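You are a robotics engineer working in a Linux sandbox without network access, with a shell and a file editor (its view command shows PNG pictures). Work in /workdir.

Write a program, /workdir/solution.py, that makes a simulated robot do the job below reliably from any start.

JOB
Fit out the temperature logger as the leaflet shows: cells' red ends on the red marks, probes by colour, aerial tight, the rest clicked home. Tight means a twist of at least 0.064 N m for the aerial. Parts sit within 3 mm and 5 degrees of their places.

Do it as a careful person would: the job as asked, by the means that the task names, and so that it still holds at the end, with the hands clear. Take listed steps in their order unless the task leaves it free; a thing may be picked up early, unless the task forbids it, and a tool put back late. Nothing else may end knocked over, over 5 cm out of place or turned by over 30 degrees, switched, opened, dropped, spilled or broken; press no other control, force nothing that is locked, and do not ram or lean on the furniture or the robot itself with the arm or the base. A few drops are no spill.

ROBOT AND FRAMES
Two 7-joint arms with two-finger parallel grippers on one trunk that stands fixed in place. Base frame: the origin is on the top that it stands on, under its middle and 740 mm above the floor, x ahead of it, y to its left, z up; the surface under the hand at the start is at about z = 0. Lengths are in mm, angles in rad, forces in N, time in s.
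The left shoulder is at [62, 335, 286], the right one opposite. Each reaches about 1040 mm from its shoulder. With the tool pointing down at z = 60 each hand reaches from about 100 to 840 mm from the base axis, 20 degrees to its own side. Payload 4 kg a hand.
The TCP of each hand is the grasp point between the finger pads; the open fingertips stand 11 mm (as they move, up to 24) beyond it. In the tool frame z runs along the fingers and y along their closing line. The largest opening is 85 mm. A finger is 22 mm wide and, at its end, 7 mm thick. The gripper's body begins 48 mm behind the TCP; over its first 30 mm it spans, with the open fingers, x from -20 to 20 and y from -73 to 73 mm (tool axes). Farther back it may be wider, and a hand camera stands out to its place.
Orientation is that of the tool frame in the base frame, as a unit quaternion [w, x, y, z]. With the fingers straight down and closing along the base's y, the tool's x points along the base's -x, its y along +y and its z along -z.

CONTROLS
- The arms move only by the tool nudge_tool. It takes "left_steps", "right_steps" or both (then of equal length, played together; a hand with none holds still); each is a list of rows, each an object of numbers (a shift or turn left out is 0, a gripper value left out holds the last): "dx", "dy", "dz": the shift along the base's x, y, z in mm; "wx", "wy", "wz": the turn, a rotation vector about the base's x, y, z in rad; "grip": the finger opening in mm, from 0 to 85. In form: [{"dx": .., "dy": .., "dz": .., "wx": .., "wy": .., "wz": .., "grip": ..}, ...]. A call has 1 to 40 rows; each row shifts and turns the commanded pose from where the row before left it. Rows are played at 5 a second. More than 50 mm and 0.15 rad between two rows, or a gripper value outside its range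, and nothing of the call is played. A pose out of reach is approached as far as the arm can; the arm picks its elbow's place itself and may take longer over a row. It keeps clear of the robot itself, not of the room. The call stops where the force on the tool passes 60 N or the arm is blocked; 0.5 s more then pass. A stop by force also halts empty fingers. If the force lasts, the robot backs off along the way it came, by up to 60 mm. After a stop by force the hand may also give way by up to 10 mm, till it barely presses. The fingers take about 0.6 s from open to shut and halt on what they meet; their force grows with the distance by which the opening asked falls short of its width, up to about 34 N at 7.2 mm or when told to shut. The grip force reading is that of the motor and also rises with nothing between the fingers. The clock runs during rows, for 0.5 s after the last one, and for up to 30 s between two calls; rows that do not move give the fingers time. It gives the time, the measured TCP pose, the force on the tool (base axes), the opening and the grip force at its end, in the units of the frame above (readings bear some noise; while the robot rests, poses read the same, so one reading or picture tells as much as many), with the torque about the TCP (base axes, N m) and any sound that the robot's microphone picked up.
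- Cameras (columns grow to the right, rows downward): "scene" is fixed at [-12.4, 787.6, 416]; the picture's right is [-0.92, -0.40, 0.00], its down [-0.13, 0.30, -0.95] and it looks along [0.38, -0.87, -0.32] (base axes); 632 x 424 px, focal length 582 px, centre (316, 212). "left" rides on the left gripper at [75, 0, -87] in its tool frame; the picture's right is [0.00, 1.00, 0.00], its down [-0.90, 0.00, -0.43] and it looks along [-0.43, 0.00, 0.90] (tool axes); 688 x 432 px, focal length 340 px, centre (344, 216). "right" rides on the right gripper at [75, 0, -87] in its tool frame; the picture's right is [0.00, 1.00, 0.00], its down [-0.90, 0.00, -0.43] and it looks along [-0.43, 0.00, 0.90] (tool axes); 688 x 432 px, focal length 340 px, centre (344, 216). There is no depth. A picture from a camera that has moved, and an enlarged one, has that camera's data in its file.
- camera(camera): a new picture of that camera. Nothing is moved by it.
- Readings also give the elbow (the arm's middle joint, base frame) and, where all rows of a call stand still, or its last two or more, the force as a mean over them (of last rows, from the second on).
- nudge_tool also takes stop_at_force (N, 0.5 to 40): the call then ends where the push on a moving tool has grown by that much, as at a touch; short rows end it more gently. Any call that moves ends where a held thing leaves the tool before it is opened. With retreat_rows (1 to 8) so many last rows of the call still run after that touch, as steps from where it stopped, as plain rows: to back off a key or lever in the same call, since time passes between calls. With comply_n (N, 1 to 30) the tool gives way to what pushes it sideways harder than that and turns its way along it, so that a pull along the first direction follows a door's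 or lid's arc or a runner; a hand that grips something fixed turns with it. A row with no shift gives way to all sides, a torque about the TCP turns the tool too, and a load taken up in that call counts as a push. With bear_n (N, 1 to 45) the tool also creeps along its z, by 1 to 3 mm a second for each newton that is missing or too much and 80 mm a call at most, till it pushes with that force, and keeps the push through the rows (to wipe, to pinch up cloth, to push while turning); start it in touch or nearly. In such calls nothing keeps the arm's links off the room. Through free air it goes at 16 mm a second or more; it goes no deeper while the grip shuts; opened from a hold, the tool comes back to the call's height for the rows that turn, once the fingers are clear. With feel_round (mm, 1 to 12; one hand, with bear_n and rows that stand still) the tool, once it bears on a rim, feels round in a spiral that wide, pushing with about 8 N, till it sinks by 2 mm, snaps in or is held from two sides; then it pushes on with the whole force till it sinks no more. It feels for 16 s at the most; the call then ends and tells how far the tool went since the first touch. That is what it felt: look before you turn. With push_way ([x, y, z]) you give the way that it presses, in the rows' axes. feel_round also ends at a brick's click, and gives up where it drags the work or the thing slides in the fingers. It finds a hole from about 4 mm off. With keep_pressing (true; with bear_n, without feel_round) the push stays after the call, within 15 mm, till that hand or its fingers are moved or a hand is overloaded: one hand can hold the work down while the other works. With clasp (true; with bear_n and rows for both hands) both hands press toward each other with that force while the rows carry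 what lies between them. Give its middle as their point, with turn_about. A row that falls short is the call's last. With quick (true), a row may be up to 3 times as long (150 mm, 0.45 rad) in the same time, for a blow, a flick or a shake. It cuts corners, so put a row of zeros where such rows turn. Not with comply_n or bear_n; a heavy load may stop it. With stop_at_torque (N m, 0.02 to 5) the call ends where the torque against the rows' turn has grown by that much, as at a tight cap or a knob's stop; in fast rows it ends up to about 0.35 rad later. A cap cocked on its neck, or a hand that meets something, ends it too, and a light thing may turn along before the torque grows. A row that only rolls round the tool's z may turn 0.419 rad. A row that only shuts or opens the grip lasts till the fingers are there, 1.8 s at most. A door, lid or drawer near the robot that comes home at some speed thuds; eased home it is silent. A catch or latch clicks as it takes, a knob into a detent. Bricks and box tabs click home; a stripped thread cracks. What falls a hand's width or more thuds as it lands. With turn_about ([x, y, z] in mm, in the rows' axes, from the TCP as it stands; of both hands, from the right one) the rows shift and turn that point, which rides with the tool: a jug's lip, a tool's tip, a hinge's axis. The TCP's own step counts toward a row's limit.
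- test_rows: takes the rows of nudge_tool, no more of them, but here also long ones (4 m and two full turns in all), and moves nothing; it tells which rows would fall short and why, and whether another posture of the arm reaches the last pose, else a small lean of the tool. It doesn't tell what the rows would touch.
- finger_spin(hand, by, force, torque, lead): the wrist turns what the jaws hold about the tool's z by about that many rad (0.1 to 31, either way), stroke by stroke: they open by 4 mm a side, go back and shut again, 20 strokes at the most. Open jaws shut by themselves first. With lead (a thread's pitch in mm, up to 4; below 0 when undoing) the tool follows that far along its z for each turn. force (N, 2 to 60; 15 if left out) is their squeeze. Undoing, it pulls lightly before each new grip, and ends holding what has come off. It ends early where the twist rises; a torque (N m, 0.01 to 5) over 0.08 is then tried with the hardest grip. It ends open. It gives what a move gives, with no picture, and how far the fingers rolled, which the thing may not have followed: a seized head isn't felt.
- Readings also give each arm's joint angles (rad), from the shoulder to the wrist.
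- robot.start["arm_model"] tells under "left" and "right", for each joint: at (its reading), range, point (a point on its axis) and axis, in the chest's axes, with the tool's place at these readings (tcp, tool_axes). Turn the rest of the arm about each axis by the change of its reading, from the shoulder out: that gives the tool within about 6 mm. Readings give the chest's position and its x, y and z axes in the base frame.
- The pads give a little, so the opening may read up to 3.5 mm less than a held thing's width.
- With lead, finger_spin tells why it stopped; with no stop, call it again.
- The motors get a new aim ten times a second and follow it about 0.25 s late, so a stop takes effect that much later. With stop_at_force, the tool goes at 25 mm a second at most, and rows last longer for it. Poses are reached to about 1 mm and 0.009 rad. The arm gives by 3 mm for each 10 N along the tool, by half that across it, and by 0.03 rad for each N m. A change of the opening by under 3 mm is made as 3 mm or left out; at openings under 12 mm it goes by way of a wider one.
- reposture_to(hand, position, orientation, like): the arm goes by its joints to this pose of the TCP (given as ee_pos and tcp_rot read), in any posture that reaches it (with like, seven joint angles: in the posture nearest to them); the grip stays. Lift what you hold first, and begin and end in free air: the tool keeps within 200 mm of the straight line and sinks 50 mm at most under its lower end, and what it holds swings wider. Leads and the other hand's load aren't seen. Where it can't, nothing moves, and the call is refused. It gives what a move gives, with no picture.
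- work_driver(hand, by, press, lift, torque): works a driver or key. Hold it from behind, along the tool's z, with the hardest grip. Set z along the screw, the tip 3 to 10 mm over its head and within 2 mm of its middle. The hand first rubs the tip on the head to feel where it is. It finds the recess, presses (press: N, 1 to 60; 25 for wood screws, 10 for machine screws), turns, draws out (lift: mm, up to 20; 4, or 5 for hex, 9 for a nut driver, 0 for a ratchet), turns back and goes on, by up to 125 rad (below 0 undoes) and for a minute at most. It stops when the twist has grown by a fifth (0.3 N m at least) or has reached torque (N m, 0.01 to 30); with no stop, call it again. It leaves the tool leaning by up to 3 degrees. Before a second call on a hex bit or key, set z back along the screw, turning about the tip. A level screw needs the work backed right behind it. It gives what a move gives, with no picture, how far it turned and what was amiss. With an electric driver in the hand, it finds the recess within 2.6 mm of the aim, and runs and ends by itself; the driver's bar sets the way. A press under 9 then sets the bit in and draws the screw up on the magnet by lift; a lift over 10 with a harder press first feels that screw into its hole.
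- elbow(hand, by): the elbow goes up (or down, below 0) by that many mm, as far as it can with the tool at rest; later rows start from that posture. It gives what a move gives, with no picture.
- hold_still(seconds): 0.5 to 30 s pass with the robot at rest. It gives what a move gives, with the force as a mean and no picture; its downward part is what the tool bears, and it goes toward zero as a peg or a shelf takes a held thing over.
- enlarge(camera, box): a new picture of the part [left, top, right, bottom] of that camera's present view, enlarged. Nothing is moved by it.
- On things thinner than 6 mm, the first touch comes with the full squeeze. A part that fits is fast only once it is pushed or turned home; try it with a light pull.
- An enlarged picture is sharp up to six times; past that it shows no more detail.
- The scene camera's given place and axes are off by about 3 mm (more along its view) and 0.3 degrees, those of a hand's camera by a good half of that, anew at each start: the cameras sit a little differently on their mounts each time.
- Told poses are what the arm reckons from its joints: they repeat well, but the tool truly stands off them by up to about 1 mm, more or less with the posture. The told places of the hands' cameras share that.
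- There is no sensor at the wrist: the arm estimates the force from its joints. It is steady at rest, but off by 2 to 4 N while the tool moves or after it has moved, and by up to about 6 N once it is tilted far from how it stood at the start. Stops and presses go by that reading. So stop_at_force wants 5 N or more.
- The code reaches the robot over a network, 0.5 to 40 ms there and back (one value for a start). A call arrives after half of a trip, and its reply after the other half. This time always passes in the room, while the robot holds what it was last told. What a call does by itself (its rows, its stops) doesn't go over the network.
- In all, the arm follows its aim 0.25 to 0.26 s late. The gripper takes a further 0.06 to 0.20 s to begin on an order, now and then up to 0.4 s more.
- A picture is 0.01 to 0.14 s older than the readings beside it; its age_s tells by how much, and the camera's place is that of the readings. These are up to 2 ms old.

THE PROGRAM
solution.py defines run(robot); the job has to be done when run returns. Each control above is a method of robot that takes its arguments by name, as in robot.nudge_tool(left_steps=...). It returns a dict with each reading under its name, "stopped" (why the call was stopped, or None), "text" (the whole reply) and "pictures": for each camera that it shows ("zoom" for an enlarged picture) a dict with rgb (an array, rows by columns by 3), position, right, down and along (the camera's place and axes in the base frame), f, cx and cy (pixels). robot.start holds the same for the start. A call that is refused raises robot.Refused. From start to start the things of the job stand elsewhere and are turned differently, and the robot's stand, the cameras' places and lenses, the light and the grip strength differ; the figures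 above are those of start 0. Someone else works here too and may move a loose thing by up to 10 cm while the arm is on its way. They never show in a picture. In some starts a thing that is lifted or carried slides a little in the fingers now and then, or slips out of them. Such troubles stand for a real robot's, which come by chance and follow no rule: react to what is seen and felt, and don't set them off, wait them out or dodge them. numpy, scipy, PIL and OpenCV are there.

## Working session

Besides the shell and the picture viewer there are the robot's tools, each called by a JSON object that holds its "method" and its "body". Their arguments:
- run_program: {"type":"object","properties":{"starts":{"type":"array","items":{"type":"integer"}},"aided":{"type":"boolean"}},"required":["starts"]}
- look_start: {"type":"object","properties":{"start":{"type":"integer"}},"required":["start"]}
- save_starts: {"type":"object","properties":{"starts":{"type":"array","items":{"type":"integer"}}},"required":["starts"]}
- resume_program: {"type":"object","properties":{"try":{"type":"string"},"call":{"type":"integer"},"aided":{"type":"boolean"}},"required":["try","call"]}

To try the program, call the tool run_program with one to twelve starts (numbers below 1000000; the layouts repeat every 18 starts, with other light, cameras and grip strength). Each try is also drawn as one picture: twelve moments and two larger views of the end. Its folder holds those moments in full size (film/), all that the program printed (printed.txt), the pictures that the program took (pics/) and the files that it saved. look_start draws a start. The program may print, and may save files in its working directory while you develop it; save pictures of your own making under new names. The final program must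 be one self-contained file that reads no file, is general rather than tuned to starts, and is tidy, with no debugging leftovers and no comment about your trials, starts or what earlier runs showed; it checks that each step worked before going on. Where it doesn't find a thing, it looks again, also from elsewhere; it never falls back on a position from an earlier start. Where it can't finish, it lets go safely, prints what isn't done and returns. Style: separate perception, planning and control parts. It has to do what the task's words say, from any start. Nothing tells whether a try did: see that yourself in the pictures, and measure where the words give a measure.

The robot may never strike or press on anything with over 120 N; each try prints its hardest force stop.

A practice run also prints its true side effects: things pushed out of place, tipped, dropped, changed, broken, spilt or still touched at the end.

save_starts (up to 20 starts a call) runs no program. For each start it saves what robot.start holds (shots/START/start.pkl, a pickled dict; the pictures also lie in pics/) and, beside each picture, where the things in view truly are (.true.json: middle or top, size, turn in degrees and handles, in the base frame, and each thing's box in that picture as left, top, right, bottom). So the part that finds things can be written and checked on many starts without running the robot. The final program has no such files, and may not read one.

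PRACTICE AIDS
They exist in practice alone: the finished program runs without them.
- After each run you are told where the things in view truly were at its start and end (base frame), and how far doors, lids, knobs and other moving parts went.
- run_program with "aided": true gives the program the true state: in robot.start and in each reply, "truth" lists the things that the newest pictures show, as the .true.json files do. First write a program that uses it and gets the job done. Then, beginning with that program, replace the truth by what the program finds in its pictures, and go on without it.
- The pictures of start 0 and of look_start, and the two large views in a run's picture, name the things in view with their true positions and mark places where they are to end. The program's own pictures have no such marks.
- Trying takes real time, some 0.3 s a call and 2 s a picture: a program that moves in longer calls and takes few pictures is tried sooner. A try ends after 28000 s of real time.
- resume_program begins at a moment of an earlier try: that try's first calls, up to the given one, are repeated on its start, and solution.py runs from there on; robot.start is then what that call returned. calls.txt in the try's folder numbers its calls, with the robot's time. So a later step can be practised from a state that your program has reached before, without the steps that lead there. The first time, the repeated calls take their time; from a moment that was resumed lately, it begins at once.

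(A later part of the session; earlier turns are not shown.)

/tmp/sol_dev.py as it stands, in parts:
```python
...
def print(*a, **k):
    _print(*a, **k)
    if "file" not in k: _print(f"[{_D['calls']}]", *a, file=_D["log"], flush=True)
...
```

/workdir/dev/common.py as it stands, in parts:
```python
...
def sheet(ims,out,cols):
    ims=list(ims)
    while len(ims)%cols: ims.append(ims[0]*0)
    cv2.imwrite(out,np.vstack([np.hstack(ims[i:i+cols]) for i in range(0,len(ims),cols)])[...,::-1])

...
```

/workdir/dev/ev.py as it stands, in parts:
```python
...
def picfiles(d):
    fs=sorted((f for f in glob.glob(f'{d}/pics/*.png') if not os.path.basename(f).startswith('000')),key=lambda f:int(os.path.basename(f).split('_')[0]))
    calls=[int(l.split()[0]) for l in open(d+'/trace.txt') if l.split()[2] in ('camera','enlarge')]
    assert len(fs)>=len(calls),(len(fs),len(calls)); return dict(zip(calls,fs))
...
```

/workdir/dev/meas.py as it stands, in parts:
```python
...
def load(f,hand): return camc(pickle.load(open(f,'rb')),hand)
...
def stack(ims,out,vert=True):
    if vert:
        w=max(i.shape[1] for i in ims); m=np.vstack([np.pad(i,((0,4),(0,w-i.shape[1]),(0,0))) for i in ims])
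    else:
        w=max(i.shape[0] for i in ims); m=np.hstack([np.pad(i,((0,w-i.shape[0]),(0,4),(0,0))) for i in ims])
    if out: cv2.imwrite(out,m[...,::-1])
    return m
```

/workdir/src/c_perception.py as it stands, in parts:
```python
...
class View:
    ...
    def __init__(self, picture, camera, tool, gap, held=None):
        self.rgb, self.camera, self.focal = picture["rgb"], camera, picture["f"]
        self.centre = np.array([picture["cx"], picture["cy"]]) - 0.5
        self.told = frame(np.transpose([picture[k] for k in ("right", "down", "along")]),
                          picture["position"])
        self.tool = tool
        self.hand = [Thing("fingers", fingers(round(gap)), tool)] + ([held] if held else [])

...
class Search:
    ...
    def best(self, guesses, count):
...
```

```bash
cd /workdir && cat > dev/sheet.py <<'E'
import sys,glob,json,math,numpy as np,cv2
# usage: sheet.py out.png run:x,y,yaw ...
def warp(png,js,x,y,yaw,z,s=1.7):
    c=json.load(open(js)); im=cv2.imread(png)
    u,v=np.meshgrid(np.arange(-125,125,1/s),np.arange(95,-95,-1/s))
    a=math.radians(yaw); P=np.stack([x+u*math.cos(a)-v*math.sin(a),y+u*math.sin(a)+v*math.cos(a),0*u+z],-1)-c['position']
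    d=P@c['along']; px=c['cx']+c['f']*(P@c['right'])/d; py=c['cy']+c['f']*(P@c['down'])/d
    ok=(d>0)&(px>0)&(py>0)&(px<im.shape[1])&(py<im.shape[0])
    bay=(abs(u)<62)&(abs(v+51)<16)
    return cv2.remap(im,px.astype('f'),py.astype('f'),cv2.INTER_LINEAR),ok[bay].mean(),ok.mean(),bay
rows=[]
for arg in sys.argv[2:]:
    run,p=arg.split(':'); x,y,yaw=map(float,p.split(','))
    d=glob.glob(f'runs/*_start{run}')[-1]; best=None; pics=[p for p in sorted(glob.glob(d+'/pics/*.png')) if 'scene' not in p]
    for png in pics:
        w,inb,al,bay=warp(png,png[:-3]+'json',x,y,yaw,55)
        if inb<1: continue
        h=cv2.cvtColor(w,cv2.COLOR_BGR2HSV).astype(int)
        red=(((h[...,0]<8)|(h[...,0]>172))&(h[...,1]>130)&(h[...,2]>60))[bay].mean(); teal=((abs(h[...,0]-95)<9)&(h[...,1]>130))[bay].mean()
        c=json.load(open(png[:-3]+'json'))
        if red>0.08 and teal<0.03 and c['position'][2]>190: best=(w,png)
    last=[cv2.resize(cv2.imread(p),(515,323),interpolation=cv2.INTER_AREA) for p in pics[-3:-1]]
    t=best[0].copy(); cv2.putText(t,run+' '+best[1].split('/')[-1],(4,16),0,0.55,(0,255,255),2)
    rows.append(np.hstack([cv2.resize(t,(425,323))]+last))
cv2.imwrite(sys.argv[1],np.vstack(rows))
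E
python dev/sheet.py view/u1.png 138:304,76,-72 139:191,-31,18 140:289,-28,-136 141:249,23,150 142:284,68,-78 143:271,109,22; grep -c finger_spin runs/035*/calls.txt
```

```text
runs/035_start138/calls.txt:3
runs/035_start139/calls.txt:3
runs/035_start140/calls.txt:3
runs/035_start141/calls.txt:3
runs/035_start142/calls.txt:3
runs/035_start143/calls.txt:3Traceback (most recent call last):
  File "/workdir/dev/sheet.py", line 23, in <module>
    t=best[0].copy(); cv2.putText(t,run+' '+best[1].split('/')[-1],(4,16),0,0.55,(0,255,255),2)
      ~~~~^^^
TypeError: 'NoneType' object is not subscriptable
```

View /workdir/view/u1.png

```text
The path /workdir/view/u1.png does not exist. Please provide a valid path.
```

```bash
cd /workdir && python - <<'E'
s=open('dev/sheet.py').read()
s=s.replace("if inb<1: continue","if inb<0.9: continue").replace("if red>0.08 and teal<0.03 and c['position'][2]>190: best=(w,png)","if red>0.04 and teal<0.06 and c['position'][2]>190 and (best is None or red>best[2]): best=(w,png,red)")
open('dev/sheet.py','w').write(s)
E
python dev/sheet.py view/u1.png 138:304,76,-72 139:191,-31,18 140:289,-28,-136 141:249,23,150 142:284,68,-78 143:271,109,22
```

```text
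(no output)
```

View /workdir/view/u1.png

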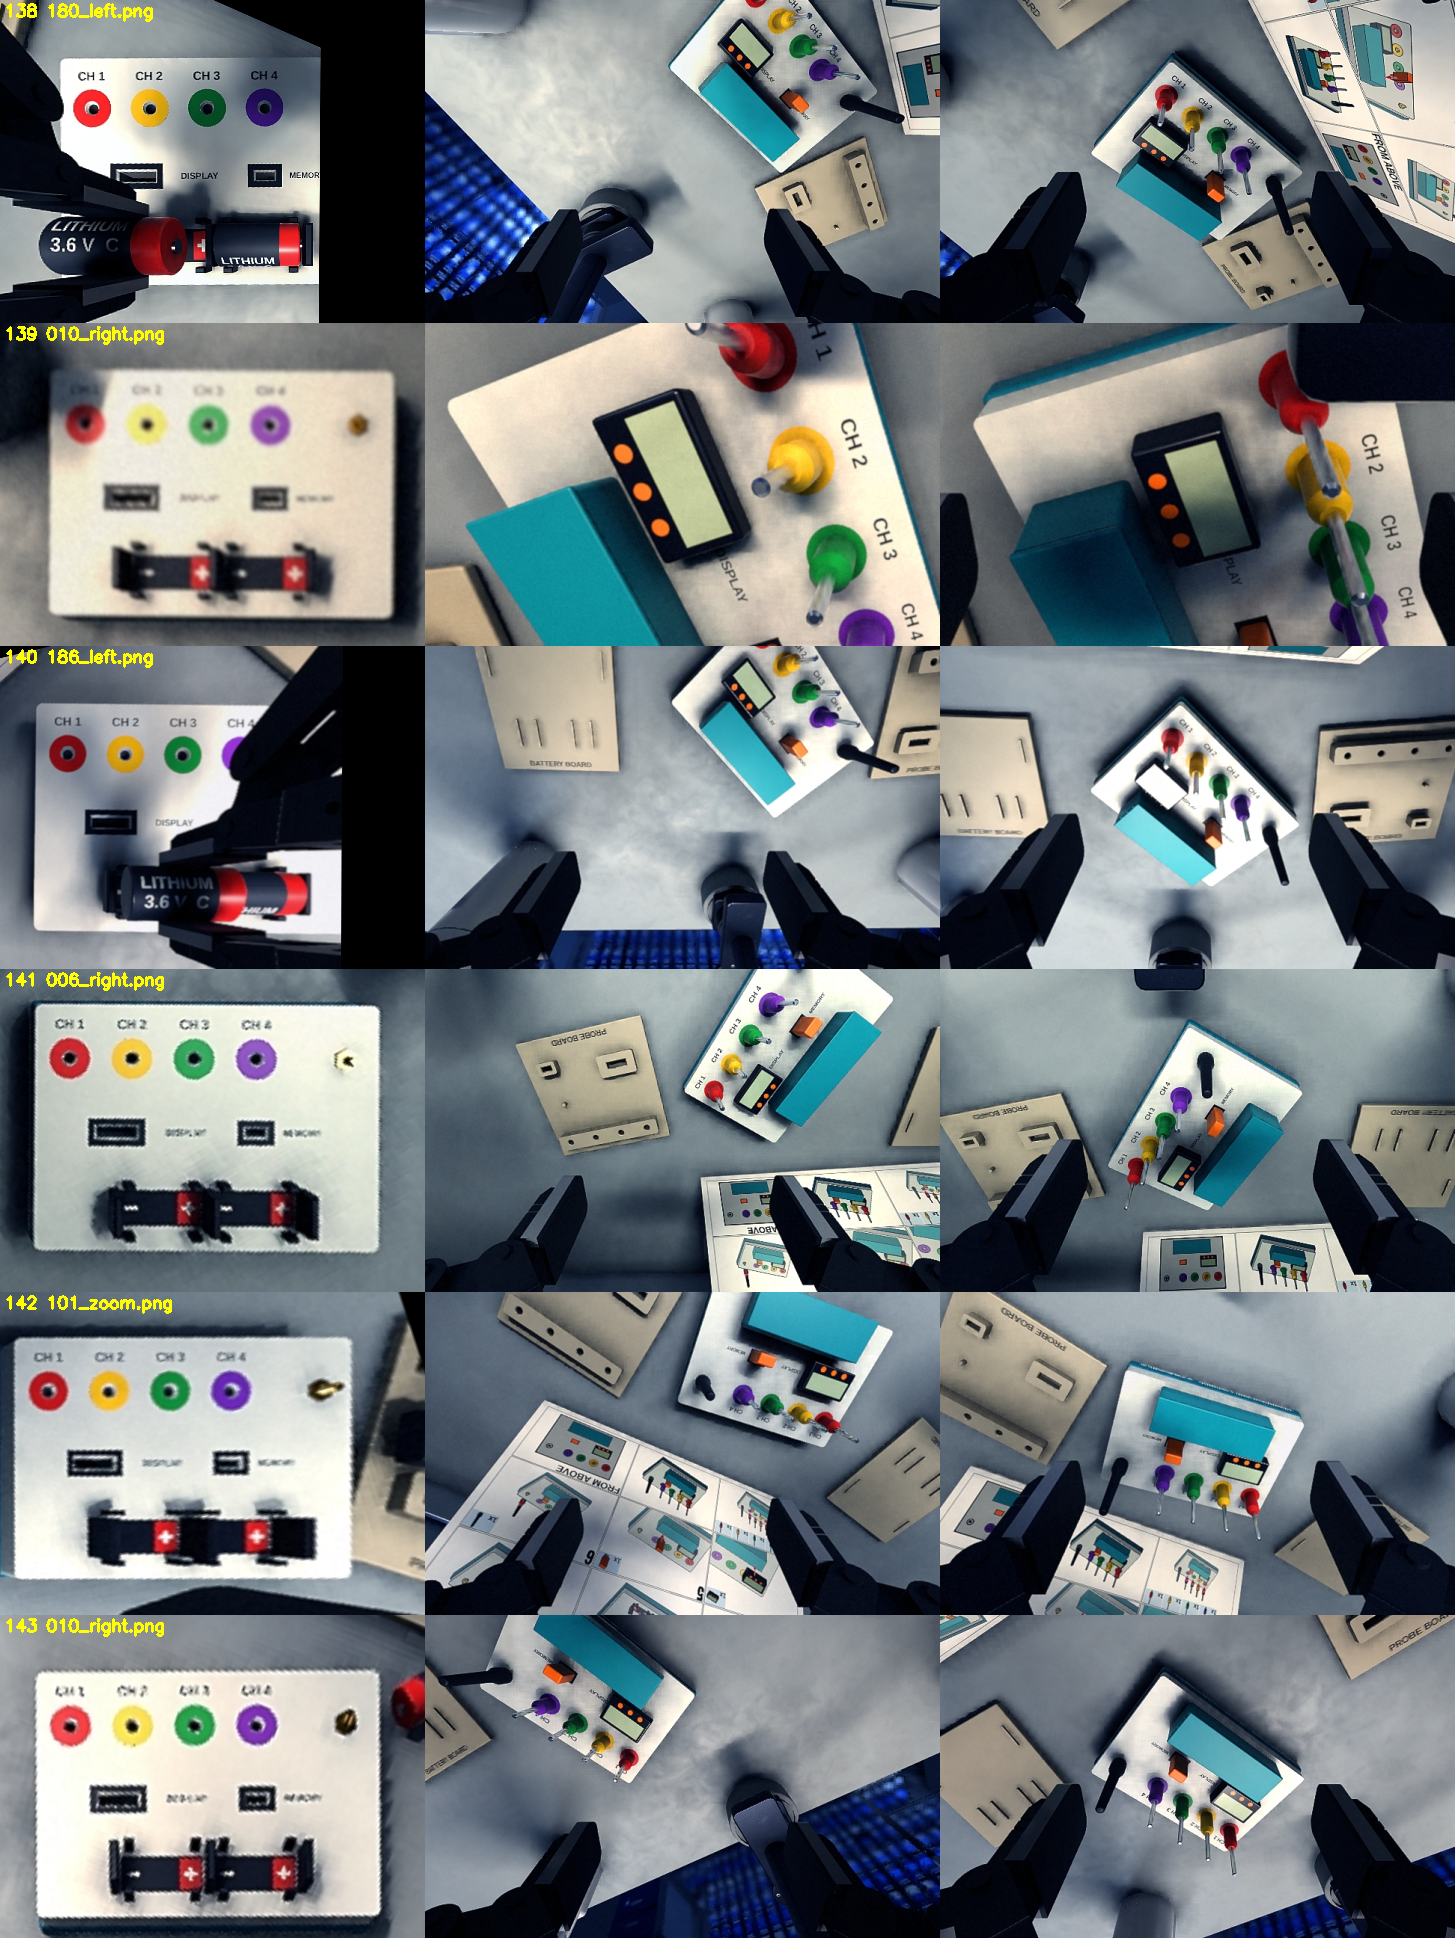

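```bash
cd /workdir && python - <<'E'
s=open('dev/sheet.py').read()
s=s.replace(" and (best is None or red>best[2]): best=(w,png,red)"," and not covered: best=(w,png,red)\n        covered=covered or (teal>0.5 and best is not None)").replace("best=None;","best=None; covered=False;").replace("if inb<0.9","if inb<0.7").replace("x,y,yaw,55","x,y,yaw,52")
open('dev/sheet.py','w').write(s)
E
python dev/sheet.py view/u1.png 138:304,76,-72 139:191,-31,18 140:289,-28,-136 141:249,23,150 142:284,68,-78 143:271,109,22 && python -c "
import cv2,numpy as np
a=cv2.imread('view/u1.png')[:,:425]; cv2.imwrite('view/u1b.png',np.vstack([np.hstack([a[323*(3*r+k):323*(3*r+k+1)] for k in range(3)]) for r in range(2)]))"; tail -40 runs/035_start139/calls.txt | awk '{printf "%s ", $0}'
```

```text
626 997.2 s nudge_tool 627 998.5 s nudge_tool 628 999.5 s nudge_tool 629 1001.6 s nudge_tool 630 1002.8 s nudge_tool 631 1004.7 s nudge_tool 632 1005.1 s test_rows 633 1006.8 s nudge_tool 634 1013.7 s nudge_tool 635 1013.8 s enlarge 636 1013.8 s test_rows 637 1016.5 s nudge_tool 638 1016.5 s enlarge 639 1016.6 s test_rows 640 1021.2 s nudge_tool 641 1021.2 s enlarge 642 1021.7 s test_rows 643 1030.3 s nudge_tool 644 1032.6 s nudge_tool 645 1032.6 s enlarge 646 1032.6 s test_rows 647 1035.2 s nudge_tool 648 1035.2 s enlarge 649 1035.2 s test_rows 650 1037.7 s nudge_tool 651 1037.7 s enlarge 652 1040.9 s test_rows 653 1048.4 s nudge_tool 654 1048.5 s enlarge 655 1048.5 s test_rows 656 1050.4 s nudge_tool 657 1050.4 s enlarge 658 1050.4 s test_rows 659 1052.4 s nudge_tool 660 1052.4 s enlarge 661 1052.9 s test_rows 662 1061.2 s nudge_tool 663 1062.3 s nudge_tool 664 1063.4 s nudge_tool 665 1067.6 s reposture_to 
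```

View /workdir/view/u1b.png

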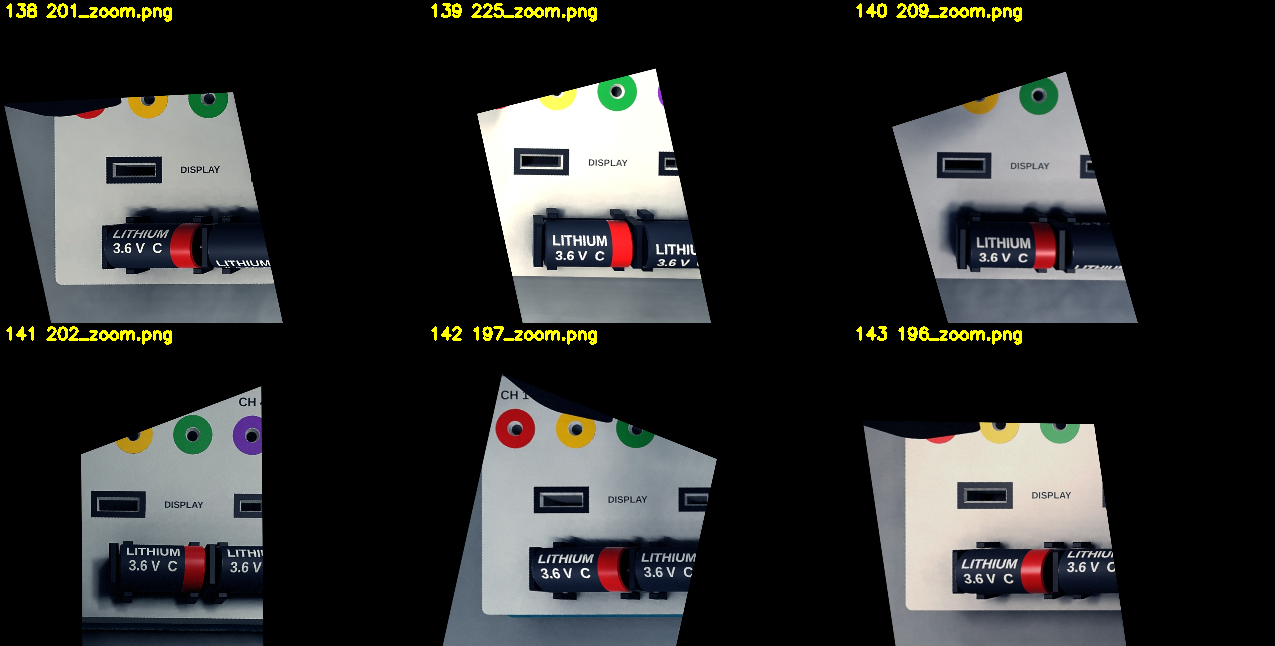

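{"method": "run_program", "body": {"starts": [144,145,146,147,148,149]}}

```text
start 144: the program ran to its end; ended at 975 s after 645 calls; force stops 0; side effects: none; picture: runs/036_start144/film.png
truly, at the start (base frame, mm): logger case middle [352.0, 7.0, 29.0], turned -100.0 degrees; lithium cell middle [342.0, 309.0, 23.0], turned -3.0 degrees; lithium cell middle [263.0, 113.0, 13.0], turned 163.0 degrees; battery cover middle [440.0, 303.0, 28.0], turned -118.0 degrees; display module middle [260.0, -161.0, 12.0], turned 24.0 degrees; memory stick middle [369.0, -217.0, 16.0], turned 150.0 degrees; aerial middle [351.0, -304.0, 53.0], turned -96.0 degrees; red probe middle [411.0, -240.0, 55.0], turned -96.0 degrees; yellow probe middle [404.0, -316.0, 55.0], turned -96.0 degrees; green probe middle [415.0, -202.0, 55.0], turned -96.0 degrees; purple probe middle [408.0, -278.0, 55.0], turned -96.0 degrees; logger leaflet middle [587.0, -47.0, 133.0], turned -94.0 degrees; probe board middle [352.0, -253.0, 13.0], turned -96.0 degrees; battery board middle [375.0, 272.0, 7.0], turned -93.0 degrees
truly, at the end (base frame, mm): logger case middle [352.0, 6.0, 29.0], turned -100.0 degrees; battery cover middle [304.0, 15.0, 52.0], turned -100.0 degrees; display module middle [359.0, 61.0, 40.0], turned -100.0 degrees; memory stick middle [344.0, -22.0, 48.0], turned -100.0 degrees; aerial middle [379.0, -84.0, 82.0], turned -87.0 degrees; red probe middle [409.0, 82.0, 65.0], turned -44.0 degrees; yellow probe middle [402.0, 45.0, 65.0], turned -90.0 degrees; green probe middle [395.0, 7.0, 65.0], turned -93.0 degrees; purple probe middle [388.0, -30.0, 65.0], turned -96.0 degrees
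Setback: the second cell is no longer where it was.
All parts are fitted.

start 145: the program ran to its end; ended at 1229 s after 739 calls; force stops 0; side effects: none; picture: runs/036_start145/film.png
truly, at the start (base frame, mm): logger case middle [172.0, 111.0, 29.0], turned 69.0 degrees; lithium cell middle [233.0, 525.0, 13.0], turned -180.0 degrees; lithium cell middle [316.0, 365.0, 23.0], turned 4.0 degrees; battery cover middle [337.0, 423.0, 27.0], turned 143.0 degrees; display module middle [235.0, -100.0, 22.0], turned -54.0 degrees; memory stick middle [333.0, -251.0, 6.0], turned -113.0 degrees; aerial middle [233.0, -191.0, 53.0], turned -90.0 degrees; red probe middle [287.0, -122.0, 55.0], turned -90.0 degrees; yellow probe middle [287.0, -198.0, 55.0], turned -90.0 degrees; green probe middle [287.0, -84.0, 55.0], turned -90.0 degrees; purple probe middle [287.0, -160.0, 55.0], turned -90.0 degrees; logger leaflet middle [510.0, 15.0, 133.0], turned -92.0 degrees; probe board middle [229.0, -141.0, 13.0], turned -90.0 degrees; battery board middle [278.0, 354.0, 7.0], turned -81.0 degrees
truly, at the end (base frame, mm): logger case middle [172.0, 111.0, 29.0], turned 69.0 degrees; battery cover middle [218.0, 94.0, 52.0], turned 69.0 degrees; display module middle [155.0, 59.0, 40.0], turned 69.0 degrees; memory stick middle [186.0, 138.0, 48.0], turned 69.0 degrees; aerial middle [164.0, 205.0, 82.0], turned -99.0 degrees; red probe middle [103.0, 49.0, 65.0], turned -84.0 degrees; yellow probe middle [117.0, 84.0, 65.0], turned -88.0 degrees; green probe middle [130.0, 119.0, 65.0], turned -87.0 degrees; purple probe middle [144.0, 154.0, 65.0], turned -91.0 degrees; battery board middle [278.0, 354.0, 7.0], turned -81.0 degrees
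Setback: the display has slid in the fingers.
All parts are fitted.

start 146: the program ran to its end; ended at 965 s after 609 calls; force stops 0; side effects: none; picture: runs/036_start146/film.png
truly, at the start (base frame, mm): logger case middle [213.0, 102.0, 29.0], turned -156.0 degrees; lithium cell middle [237.0, 416.0, 23.0], turned 136.0 degrees; lithium cell middle [196.0, 283.0, 23.0], turned -85.0 degrees; battery cover middle [329.0, 416.0, 26.0], turned 75.0 degrees; display module middle [183.0, -73.0, 22.0], turned 81.0 degrees; memory stick middle [350.0, -185.0, 6.0], turned -24.0 degrees; aerial middle [241.0, -197.0, 53.0], turned -98.0 degrees; red probe middle [304.0, -136.0, 55.0], turned -98.0 degrees; yellow probe middle [293.0, -211.0, 55.0], turned -98.0 degrees; green probe middle [309.0, -98.0, 55.0], turned -98.0 degrees; purple probe middle [298.0, -173.0, 55.0], turned -98.0 degrees; logger leaflet middle [494.0, 194.0, 133.0], turned -94.0 degrees; probe board middle [244.0, -147.0, 13.0], turned -98.0 degrees; battery board middle [262.0, 342.0, 7.0], turned -79.0 degrees
truly, at the end (base frame, mm): logger case middle [213.0, 102.0, 29.0], turned -156.0 degrees; battery cover middle [193.0, 146.0, 52.0], turned -155.0 degrees; display module middle [262.0, 127.0, 40.0], turned -156.0 degrees; memory stick middle [184.0, 92.0, 48.0], turned -157.0 degrees; aerial middle [154.0, 29.0, 82.0], turned -91.0 degrees; red probe middle [307.0, 98.0, 65.0], turned -93.0 degrees; yellow probe middle [272.0, 82.0, 65.0], turned -102.0 degrees; green probe middle [237.0, 67.0, 65.0], turned -126.0 degrees; purple probe middle [203.0, 51.0, 65.0], turned -93.0 degrees; battery board middle [262.0, 342.0, 7.0], turned -79.0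 degrees
All parts are fitted.

start 147: the program ran to its end; ended at 1050 s after 688 calls; force stops 0; side effects: none; picture: runs/036_start147/film.png
truly, at the start (base frame, mm): logger case middle [278.0, 12.0, 29.0], turned 100.0 degrees; lithium cell middle [341.0, 291.0, 23.0], turned -12.0 degrees; lithium cell middle [317.0, 195.0, 23.0], turned 0.0 degrees; battery cover middle [412.0, 241.0, 26.0], turned -102.0 degrees; display module middle [278.0, -184.0, 17.0], turned 16.0 degrees; memory stick middle [438.0, -170.0, 13.0], turned 80.0 degrees; aerial middle [373.0, -310.0, 53.0], turned -78.0 degrees; red probe middle [411.0, -231.0, 55.0], turned -78.0 degrees; yellow probe middle [428.0, -306.0, 55.0], turned -78.0 degrees; green probe middle [403.0, -194.0, 55.0], turned -78.0 degrees; purple probe middle [419.0, -269.0, 55.0], turned -78.0 degrees; logger leaflet middle [606.0, -29.0, 133.0], turned -97.0 degrees; battery board middle [368.0, 250.0, 7.0], turned -102.0 degrees; probe board middle [359.0, -263.0, 13.0], turned -78.0 degrees
truly, at the end (base frame, mm): logger case middle [278.0, 12.0, 29.0], turned 100.0 degrees; battery cover middle [327.0, 20.0, 52.0], turned -80.0 degrees; display module middle [291.0, -42.0, 40.0], turned 100.0 degrees; memory stick middle [276.0, 41.0, 48.0], turned 101.0 degrees; aerial middle [222.0, 87.0, 82.0], turned -94.0 degrees; red probe middle [251.0, -79.0, 65.0], turned -74.0 degrees; yellow probe middle [245.0, -41.0, 65.0], turned -82.0 degrees; green probe middle [238.0, -4.0, 65.0], turned -73.0 degrees; purple probe middle [232.0, 34.0, 65.0], turned -73.0 degrees
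All parts are fitted.

start 148: the program ran to its end; ended at 956 s after 648 calls; force stops 0; side effects: none; picture: runs/036_start148/film.png
truly, at the start (base frame, mm): logger case middle [307.0, -5.0, 29.0], turned -151.0 degrees; lithium cell middle [334.0, 390.0, 13.0], turned -5.0 degrees; lithium cell middle [334.0, 296.0, 23.0], turned -11.0 degrees; battery cover middle [418.0, 302.0, 28.0], turned 90.0 degrees; display module middle [354.0, -155.0, 17.0], turned 175.0 degrees; memory stick middle [280.0, -164.0, 6.0], turned -33.0 degrees; aerial middle [367.0, -322.0, 53.0], turned -95.0 degrees; red probe middle [426.0, -257.0, 55.0], turned -95.0 degrees; yellow probe middle [420.0, -333.0, 55.0], turned -95.0 degrees; green probe middle [430.0, -220.0, 55.0], turned -95.0 degrees; purple probe middle [423.0, -295.0, 55.0], turned -95.0 degrees; logger leaflet middle [595.0, 3.0, 133.0], turned -85.0 degrees; probe board middle [367.0, -271.0, 13.0], turned -95.0 degrees; battery board middle [359.0, 288.0, 7.0], turned -93.0 degrees
truly, at the end (base frame, mm): logger case middle [307.0, -5.0, 29.0], turned -151.0 degrees; battery cover middle [283.0, 38.0, 52.0], turned 29.0 degrees; display module middle [354.0, 25.0, 40.0], turned -151.0 degrees; memory stick middle [279.0, -17.0, 48.0], turned -150.0 degrees; aerial middle [254.0, -82.0, 82.0], turned -89.0 degrees; red probe middle [401.0, -1.0, 65.0], turned -58.0 degrees; yellow probe middle [367.0, -19.0, 65.0], turned -89.0 degrees; green probe middle [334.0, -38.0, 65.0], turned -127.0 degrees; purple probe middle [301.0, -56.0, 65.0], turned -115.0 degrees; battery board middle [359.0, 288.0, 7.0], turned -93.0 degrees
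All parts are fitted.

start 149: the program ran to its end; ended at 934 s after 595 calls; force stops 0; side effects: none; picture: runs/036_start149/film.png
truly, at the start (base frame, mm): logger case middle [302.0, 64.0, 29.0], turned 96.0 degrees; lithium cell middle [269.0, 347.0, 23.0], turned 21.0 degrees; lithium cell middle [312.0, 244.0, 23.0], turned 159.0 degrees; battery cover middle [367.0, 316.0, 28.0], turned 94.0 degrees; display module middle [225.0, -187.0, 22.0], turned -84.0 degrees; memory stick middle [316.0, -219.0, 16.0], turned 57.0 degrees; aerial middle [303.0, -262.0, 53.0], turned -87.0 degrees; red probe middle [353.0, -190.0, 55.0], turned -87.0 degrees; yellow probe middle [358.0, -266.0, 55.0], turned -87.0 degrees; green probe middle [351.0, -152.0, 55.0], turned -87.0 degrees; purple probe middle [355.0, -228.0, 55.0], turned -87.0 degrees; logger leaflet middle [524.0, -25.0, 133.0], turned -87.0 degrees; probe board middle [296.0, -212.0, 13.0], turned -87.0 degrees
truly, at the end (base frame, mm): logger case middle [302.0, 64.0, 29.0], turned 96.0 degrees; battery cover middle [351.0, 69.0, 52.0], turned 96.0 degrees; display module middle [311.0, 10.0, 40.0], turned 96.0 degrees; memory stick middle [302.0, 94.0, 48.0], turned 96.0 degrees; aerial middle [251.0, 143.0, 82.0], turned -80.0 degrees; red probe middle [269.0, -24.0, 65.0], turned -92.0 degrees; yellow probe middle [265.0, 14.0, 65.0], turned -55.0 degrees; green probe middle [261.0, 51.0, 65.0], turned -86.0 degrees; purple probe middle [257.0, 89.0, 65.0], turned -92.0 degrees; battery board middle [314.0, 327.0, 7.0], turned -69.0 degrees
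All parts are fitted.
```

```bash
cd /workdir && python dev/sheet.py view/u2.png 144:352,6,-100 145:172,111,69 146:213,102,-156 147:278,12,100 148:307,-5,-151 149:302,64,96; grep -c finger_spin runs/036*/calls.txt
```

```text
runs/036_start144/calls.txt:5
runs/036_start145/calls.txt:3
runs/036_start146/calls.txt:3
runs/036_start147/calls.txt:3
runs/036_start148/calls.txt:3
runs/036_start149/calls.txt:3
```

View /workdir/view/u2.png

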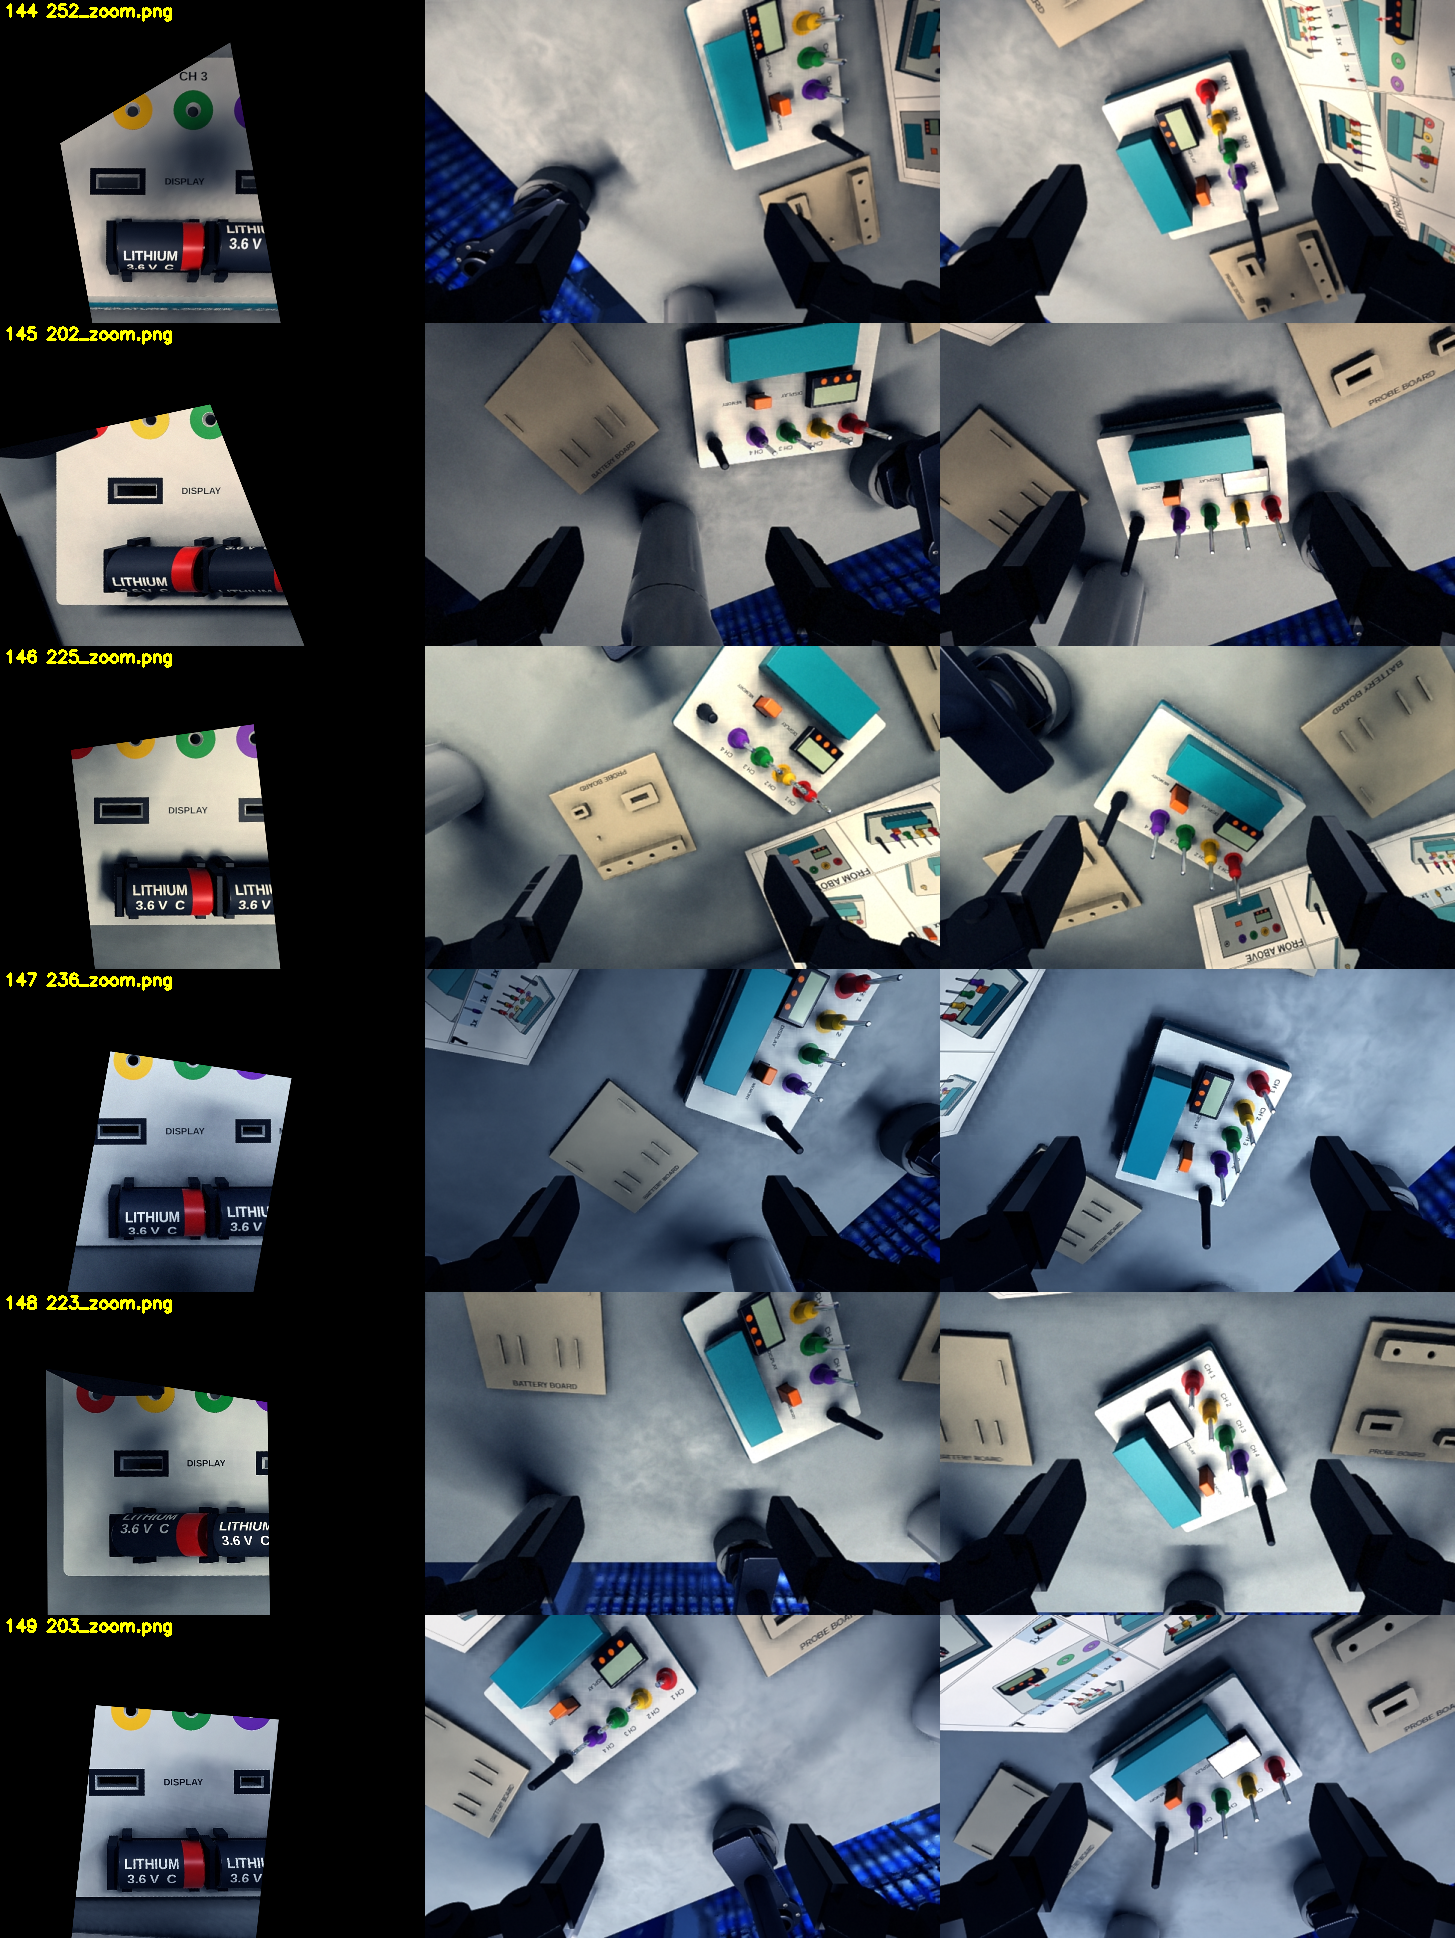

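```bash
cd /workdir && grep -n -B3 -A2 finger_spin runs/036_start144/calls.txt; grep -B1 finger_spin runs/036_start145/calls.txt; tail -2 runs/036_start144/calls.txt; grep -h " spin " runs/03[1-4]*/log.txt | cut -c1-200 | sort | uniq -c | sort -rn | head -5; for d in runs/03[1-4]_*; do echo -n "$d: "; grep -h "spin" $d/log.txt | cut -c1-170 | tr '\n' '|' | sed -e 's/  */ /g' | cut -c1-600; echo; done | head -12
```

```text
427-427 590.0 s nudge_tool
428-428 591.5 s nudge_tool
429-429 592.6 s nudge_tool
430:430 657.4 s finger_spin
431:431 679.6 s finger_spin
432:432 687.1 s finger_spin
433:433 694.3 s finger_spin
434:434 705.3 s finger_spin
435-435 706.6 s nudge_tool
436-436 706.8 s test_rows
522 800.7 s nudge_tool
523 865.1 s finger_spin
524 887.2 s finger_spin
525 898.9 s finger_spin
644 970.3 s test_rows
645 975.5 s nudge_tool
      1 [913 1635s] spin the twist at the wrist rose to the torque asked for 0.04 0.10 16.80 
      1 [912 1623s] spin the twist at the wrist rose to the torque asked for 2.51 0.07 18.20 
      1 [911 1598s] spin None 15.71 0.07 18.20 
      1 [674 1118s] spin the twist at the wrist rose to the torque asked for 0.04 0.10 17.90 
      1 [673 1107s] spin the twist at the wrist rose to the torque asked for 0.73 0.07 17.90 
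runs/031_start119: [488 762s] spin None 13.79 0.07 18.10 |[489 800s] reply finger_spin None the twist at the wrist rose to the torque asked for {'fingers rolled': 4.712, 'strokes': 4} |[489 800s] spin the twist at the wrist rose to the torque asked for 4.71 0.07 18.10 |[490 812s] reply finger_spin None the twist at the wrist rose to the torque asked for {'fingers rolled': 0.035, 'strokes': 2} |[490 812s] spin the twist at the wrist rose to the torque asked for 0.04 0.10 18.10 |

runs/031_start120: [463 742s] spin None 15.53 0.07 18.00 |[464 768s] reply finger_spin None the twist at the wrist rose to the torque asked for {'fingers rolled': 2.513, 'strokes': 3} |[464 768s] spin the twist at the wrist rose to the torque asked for 2.51 0.07 18.00 |[465 779s] reply finger_spin None the twist at the wrist rose to the torque asked for {'fingers rolled': 0.035, 'strokes': 2} |[465 779s] spin the twist at the wrist rose to the torque asked for 0.04 0.10 17.10 |

runs/031_start121: [376 636s] spin None 15.36 0.07 17.90 |[377 671s] reply finger_spin None the twist at the wrist rose to the torque asked for {'fingers rolled': 3.159, 'strokes': 4} |[377 671s] spin the twist at the wrist rose to the torque asked for 3.16 0.07 17.90 |[378 683s] reply finger_spin None the twist at the wrist rose to the torque asked for {'fingers rolled': 0.035, 'strokes': 2} |[378 683s] spin the twist at the wrist rose to the torque asked for 0.04 0.10 17.90 |

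runs/031_start122: [395 626s] spin None 15.71 0.07 18.00 |[396 652s] reply finger_spin None the twist at the wrist rose to the torque asked for {'fingers rolled': 2.374, 'strokes': 3} |[396 652s] spin the twist at the wrist rose to the torque asked for 2.37 0.07 18.00 |[397 663s] reply finger_spin None the twist at the wrist rose to the torque asked for {'fingers rolled': 0.035, 'strokes': 2} |[397 663s] spin the twist at the wrist rose to the torque asked for 0.04 0.10 18.00 |

runs/031_start123: 
runs/031_start124: [519 814s] spin None 15.36 0.07 18.10 |[520 848s] reply finger_spin None the twist at the wrist rose to the torque asked for {'fingers rolled': 3.159, 'strokes': 4} |[520 848s] spin the twist at the wrist rose to the torque asked for 3.16 0.07 18.30 |[521 860s] reply finger_spin None the twist at the wrist rose to the torque asked for {'fingers rolled': 0.035, 'strokes': 2} |[521 860s] spin the twist at the wrist rose to the torque asked for 0.04 0.10 18.10 |

runs/032_start123: [454 722s] spin None 17.98 0.07 17.90 |[455 736s] reply finger_spin None the twist at the wrist rose to the torque asked for {'fingers rolled': 0.559, 'strokes': 2} |[455 736s] spin the twist at the wrist rose to the torque asked for 0.56 0.07 17.60 |[456 747s] reply finger_spin None the twist at the wrist rose to the torque asked for {'fingers rolled': 0.035, 'strokes': 2} |[456 747s] spin the twist at the wrist rose to the torque asked for 0.04 0.10 17.90 |
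```

```bash
cd /workdir && cp solution.py final_v1.py && cat > solution.py <<'E'
def run(robot):
    r=robot.start
    side=min(("left","right"),key=lambda s:r[s+"_ee_pos"][2])
    print(side,r[side+"_ee_pos"],r[side+"_finger_gap"])
    def spin(a,t):
        r=robot.finger_spin(hand=side,by=a,force=30,torque=t,lead=1.0)
        print(a,t,r["time_s"],r["stopped"],r.get("fingers rolled"),r.get("strokes"),r[side+"_ee_pos"],r[side+"_contact_force"],r[side+"_wrist_torque"],r.get("heard"))
        return "twist" in str(r["stopped"])
    print(any(spin(31,0.07) for _ in range(3)) and any(spin(0.8,t) for t in (0.1,0.1,0.08)))
    spin(0.8,0.1); spin(0.8,0.1)
E
```

```text
(no output)
```

{"method": "resume_program", "body": {"try": "036_start144", "call": 429}}

```text
start 144: the program ran to its end; ended at 710 s after 5 calls; force stops 0; side effects: none; picture: runs/037_start144/film.png
truly, at the start (base frame, mm): logger case middle [352.0, 7.0, 29.0], turned -100.0 degrees; lithium cell middle [342.0, 309.0, 23.0], turned -3.0 degrees; lithium cell middle [263.0, 113.0, 13.0], turned 163.0 degrees; battery cover middle [440.0, 303.0, 28.0], turned -118.0 degrees; display module middle [260.0, -161.0, 12.0], turned 24.0 degrees; memory stick middle [369.0, -217.0, 16.0], turned 150.0 degrees; aerial middle [351.0, -304.0, 53.0], turned -96.0 degrees; red probe middle [411.0, -240.0, 55.0], turned -96.0 degrees; yellow probe middle [404.0, -316.0, 55.0], turned -96.0 degrees; green probe middle [415.0, -202.0, 55.0], turned -96.0 degrees; purple probe middle [408.0, -278.0, 55.0], turned -96.0 degrees; logger leaflet middle [587.0, -47.0, 133.0], turned -94.0 degrees; probe board middle [352.0, -253.0, 13.0], turned -96.0 degrees; battery board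 middle [375.0, 272.0, 7.0], turned -93.0 degrees
truly, at the end (base frame, mm): logger case middle [352.0, 6.0, 29.0], turned -100.0 degrees; battery cover middle [304.0, 15.0, 52.0], turned -100.0 degrees; display module middle [359.0, 61.0, 40.0], turned -100.0 degrees; memory stick middle [344.0, -22.0, 48.0], turned -100.0 degrees; aerial middle [379.0, -84.0, 82.0], turned -88.0 degrees; yellow probe middle [404.0, -316.0, 55.0], turned -96.0 degrees; green probe middle [415.0, -202.0, 55.0], turned -96.0 degrees; purple probe middle [408.0, -278.0, 55.0], turned -96.0 degrees; probe board middle [352.0, -253.0, 13.0], turned -96.0 degrees; logger leaflet middle [587.0, -47.0, 133.0], turned -94.0 degrees; battery board middle [375.0, 272.0, 7.0], turned -93.0 degrees
right [377.7, -83.3, 99.9] 11.2
31 0.07 657.4 None 17.977 6 [378.9, -83.8, 97.6] [-0.2, -2.8, -0.1] [0.31, -0.17, -0.06] None
31 0.07 679.6 the twist at the wrist rose to the torque asked for 0.559 2 [378.4, -84.0, 97.7] [0.1, -3.0, 0.7] [0.29, 0.05, 0.09] None
0.8 0.1 691.9 the twist at the wrist rose to the torque asked for 0.279 2 [378.6, -83.8, 97.5] [-0.4, -2.0, 0.4] [0.34, -0.13, -0.05] None
True
0.8 0.1 699.7 None 0.803 1 [378.9, -84.1, 97.5] [0.2, -2.7, -1.4] [0.32, 0.09, -0.07] None
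0.8 0.1 710.5 the twist at the wrist rose to the torque asked for 0.035 2 [379.1, -84.6, 97.6] [0.6, -2.3, 1.0] [0.23, 0.02, -0.06] None
```

```bash
cd /workdir && cp final_v1.py solution.py && cmp solution.py runs/036_start144/solution.py && echo same
```

```text
same
```

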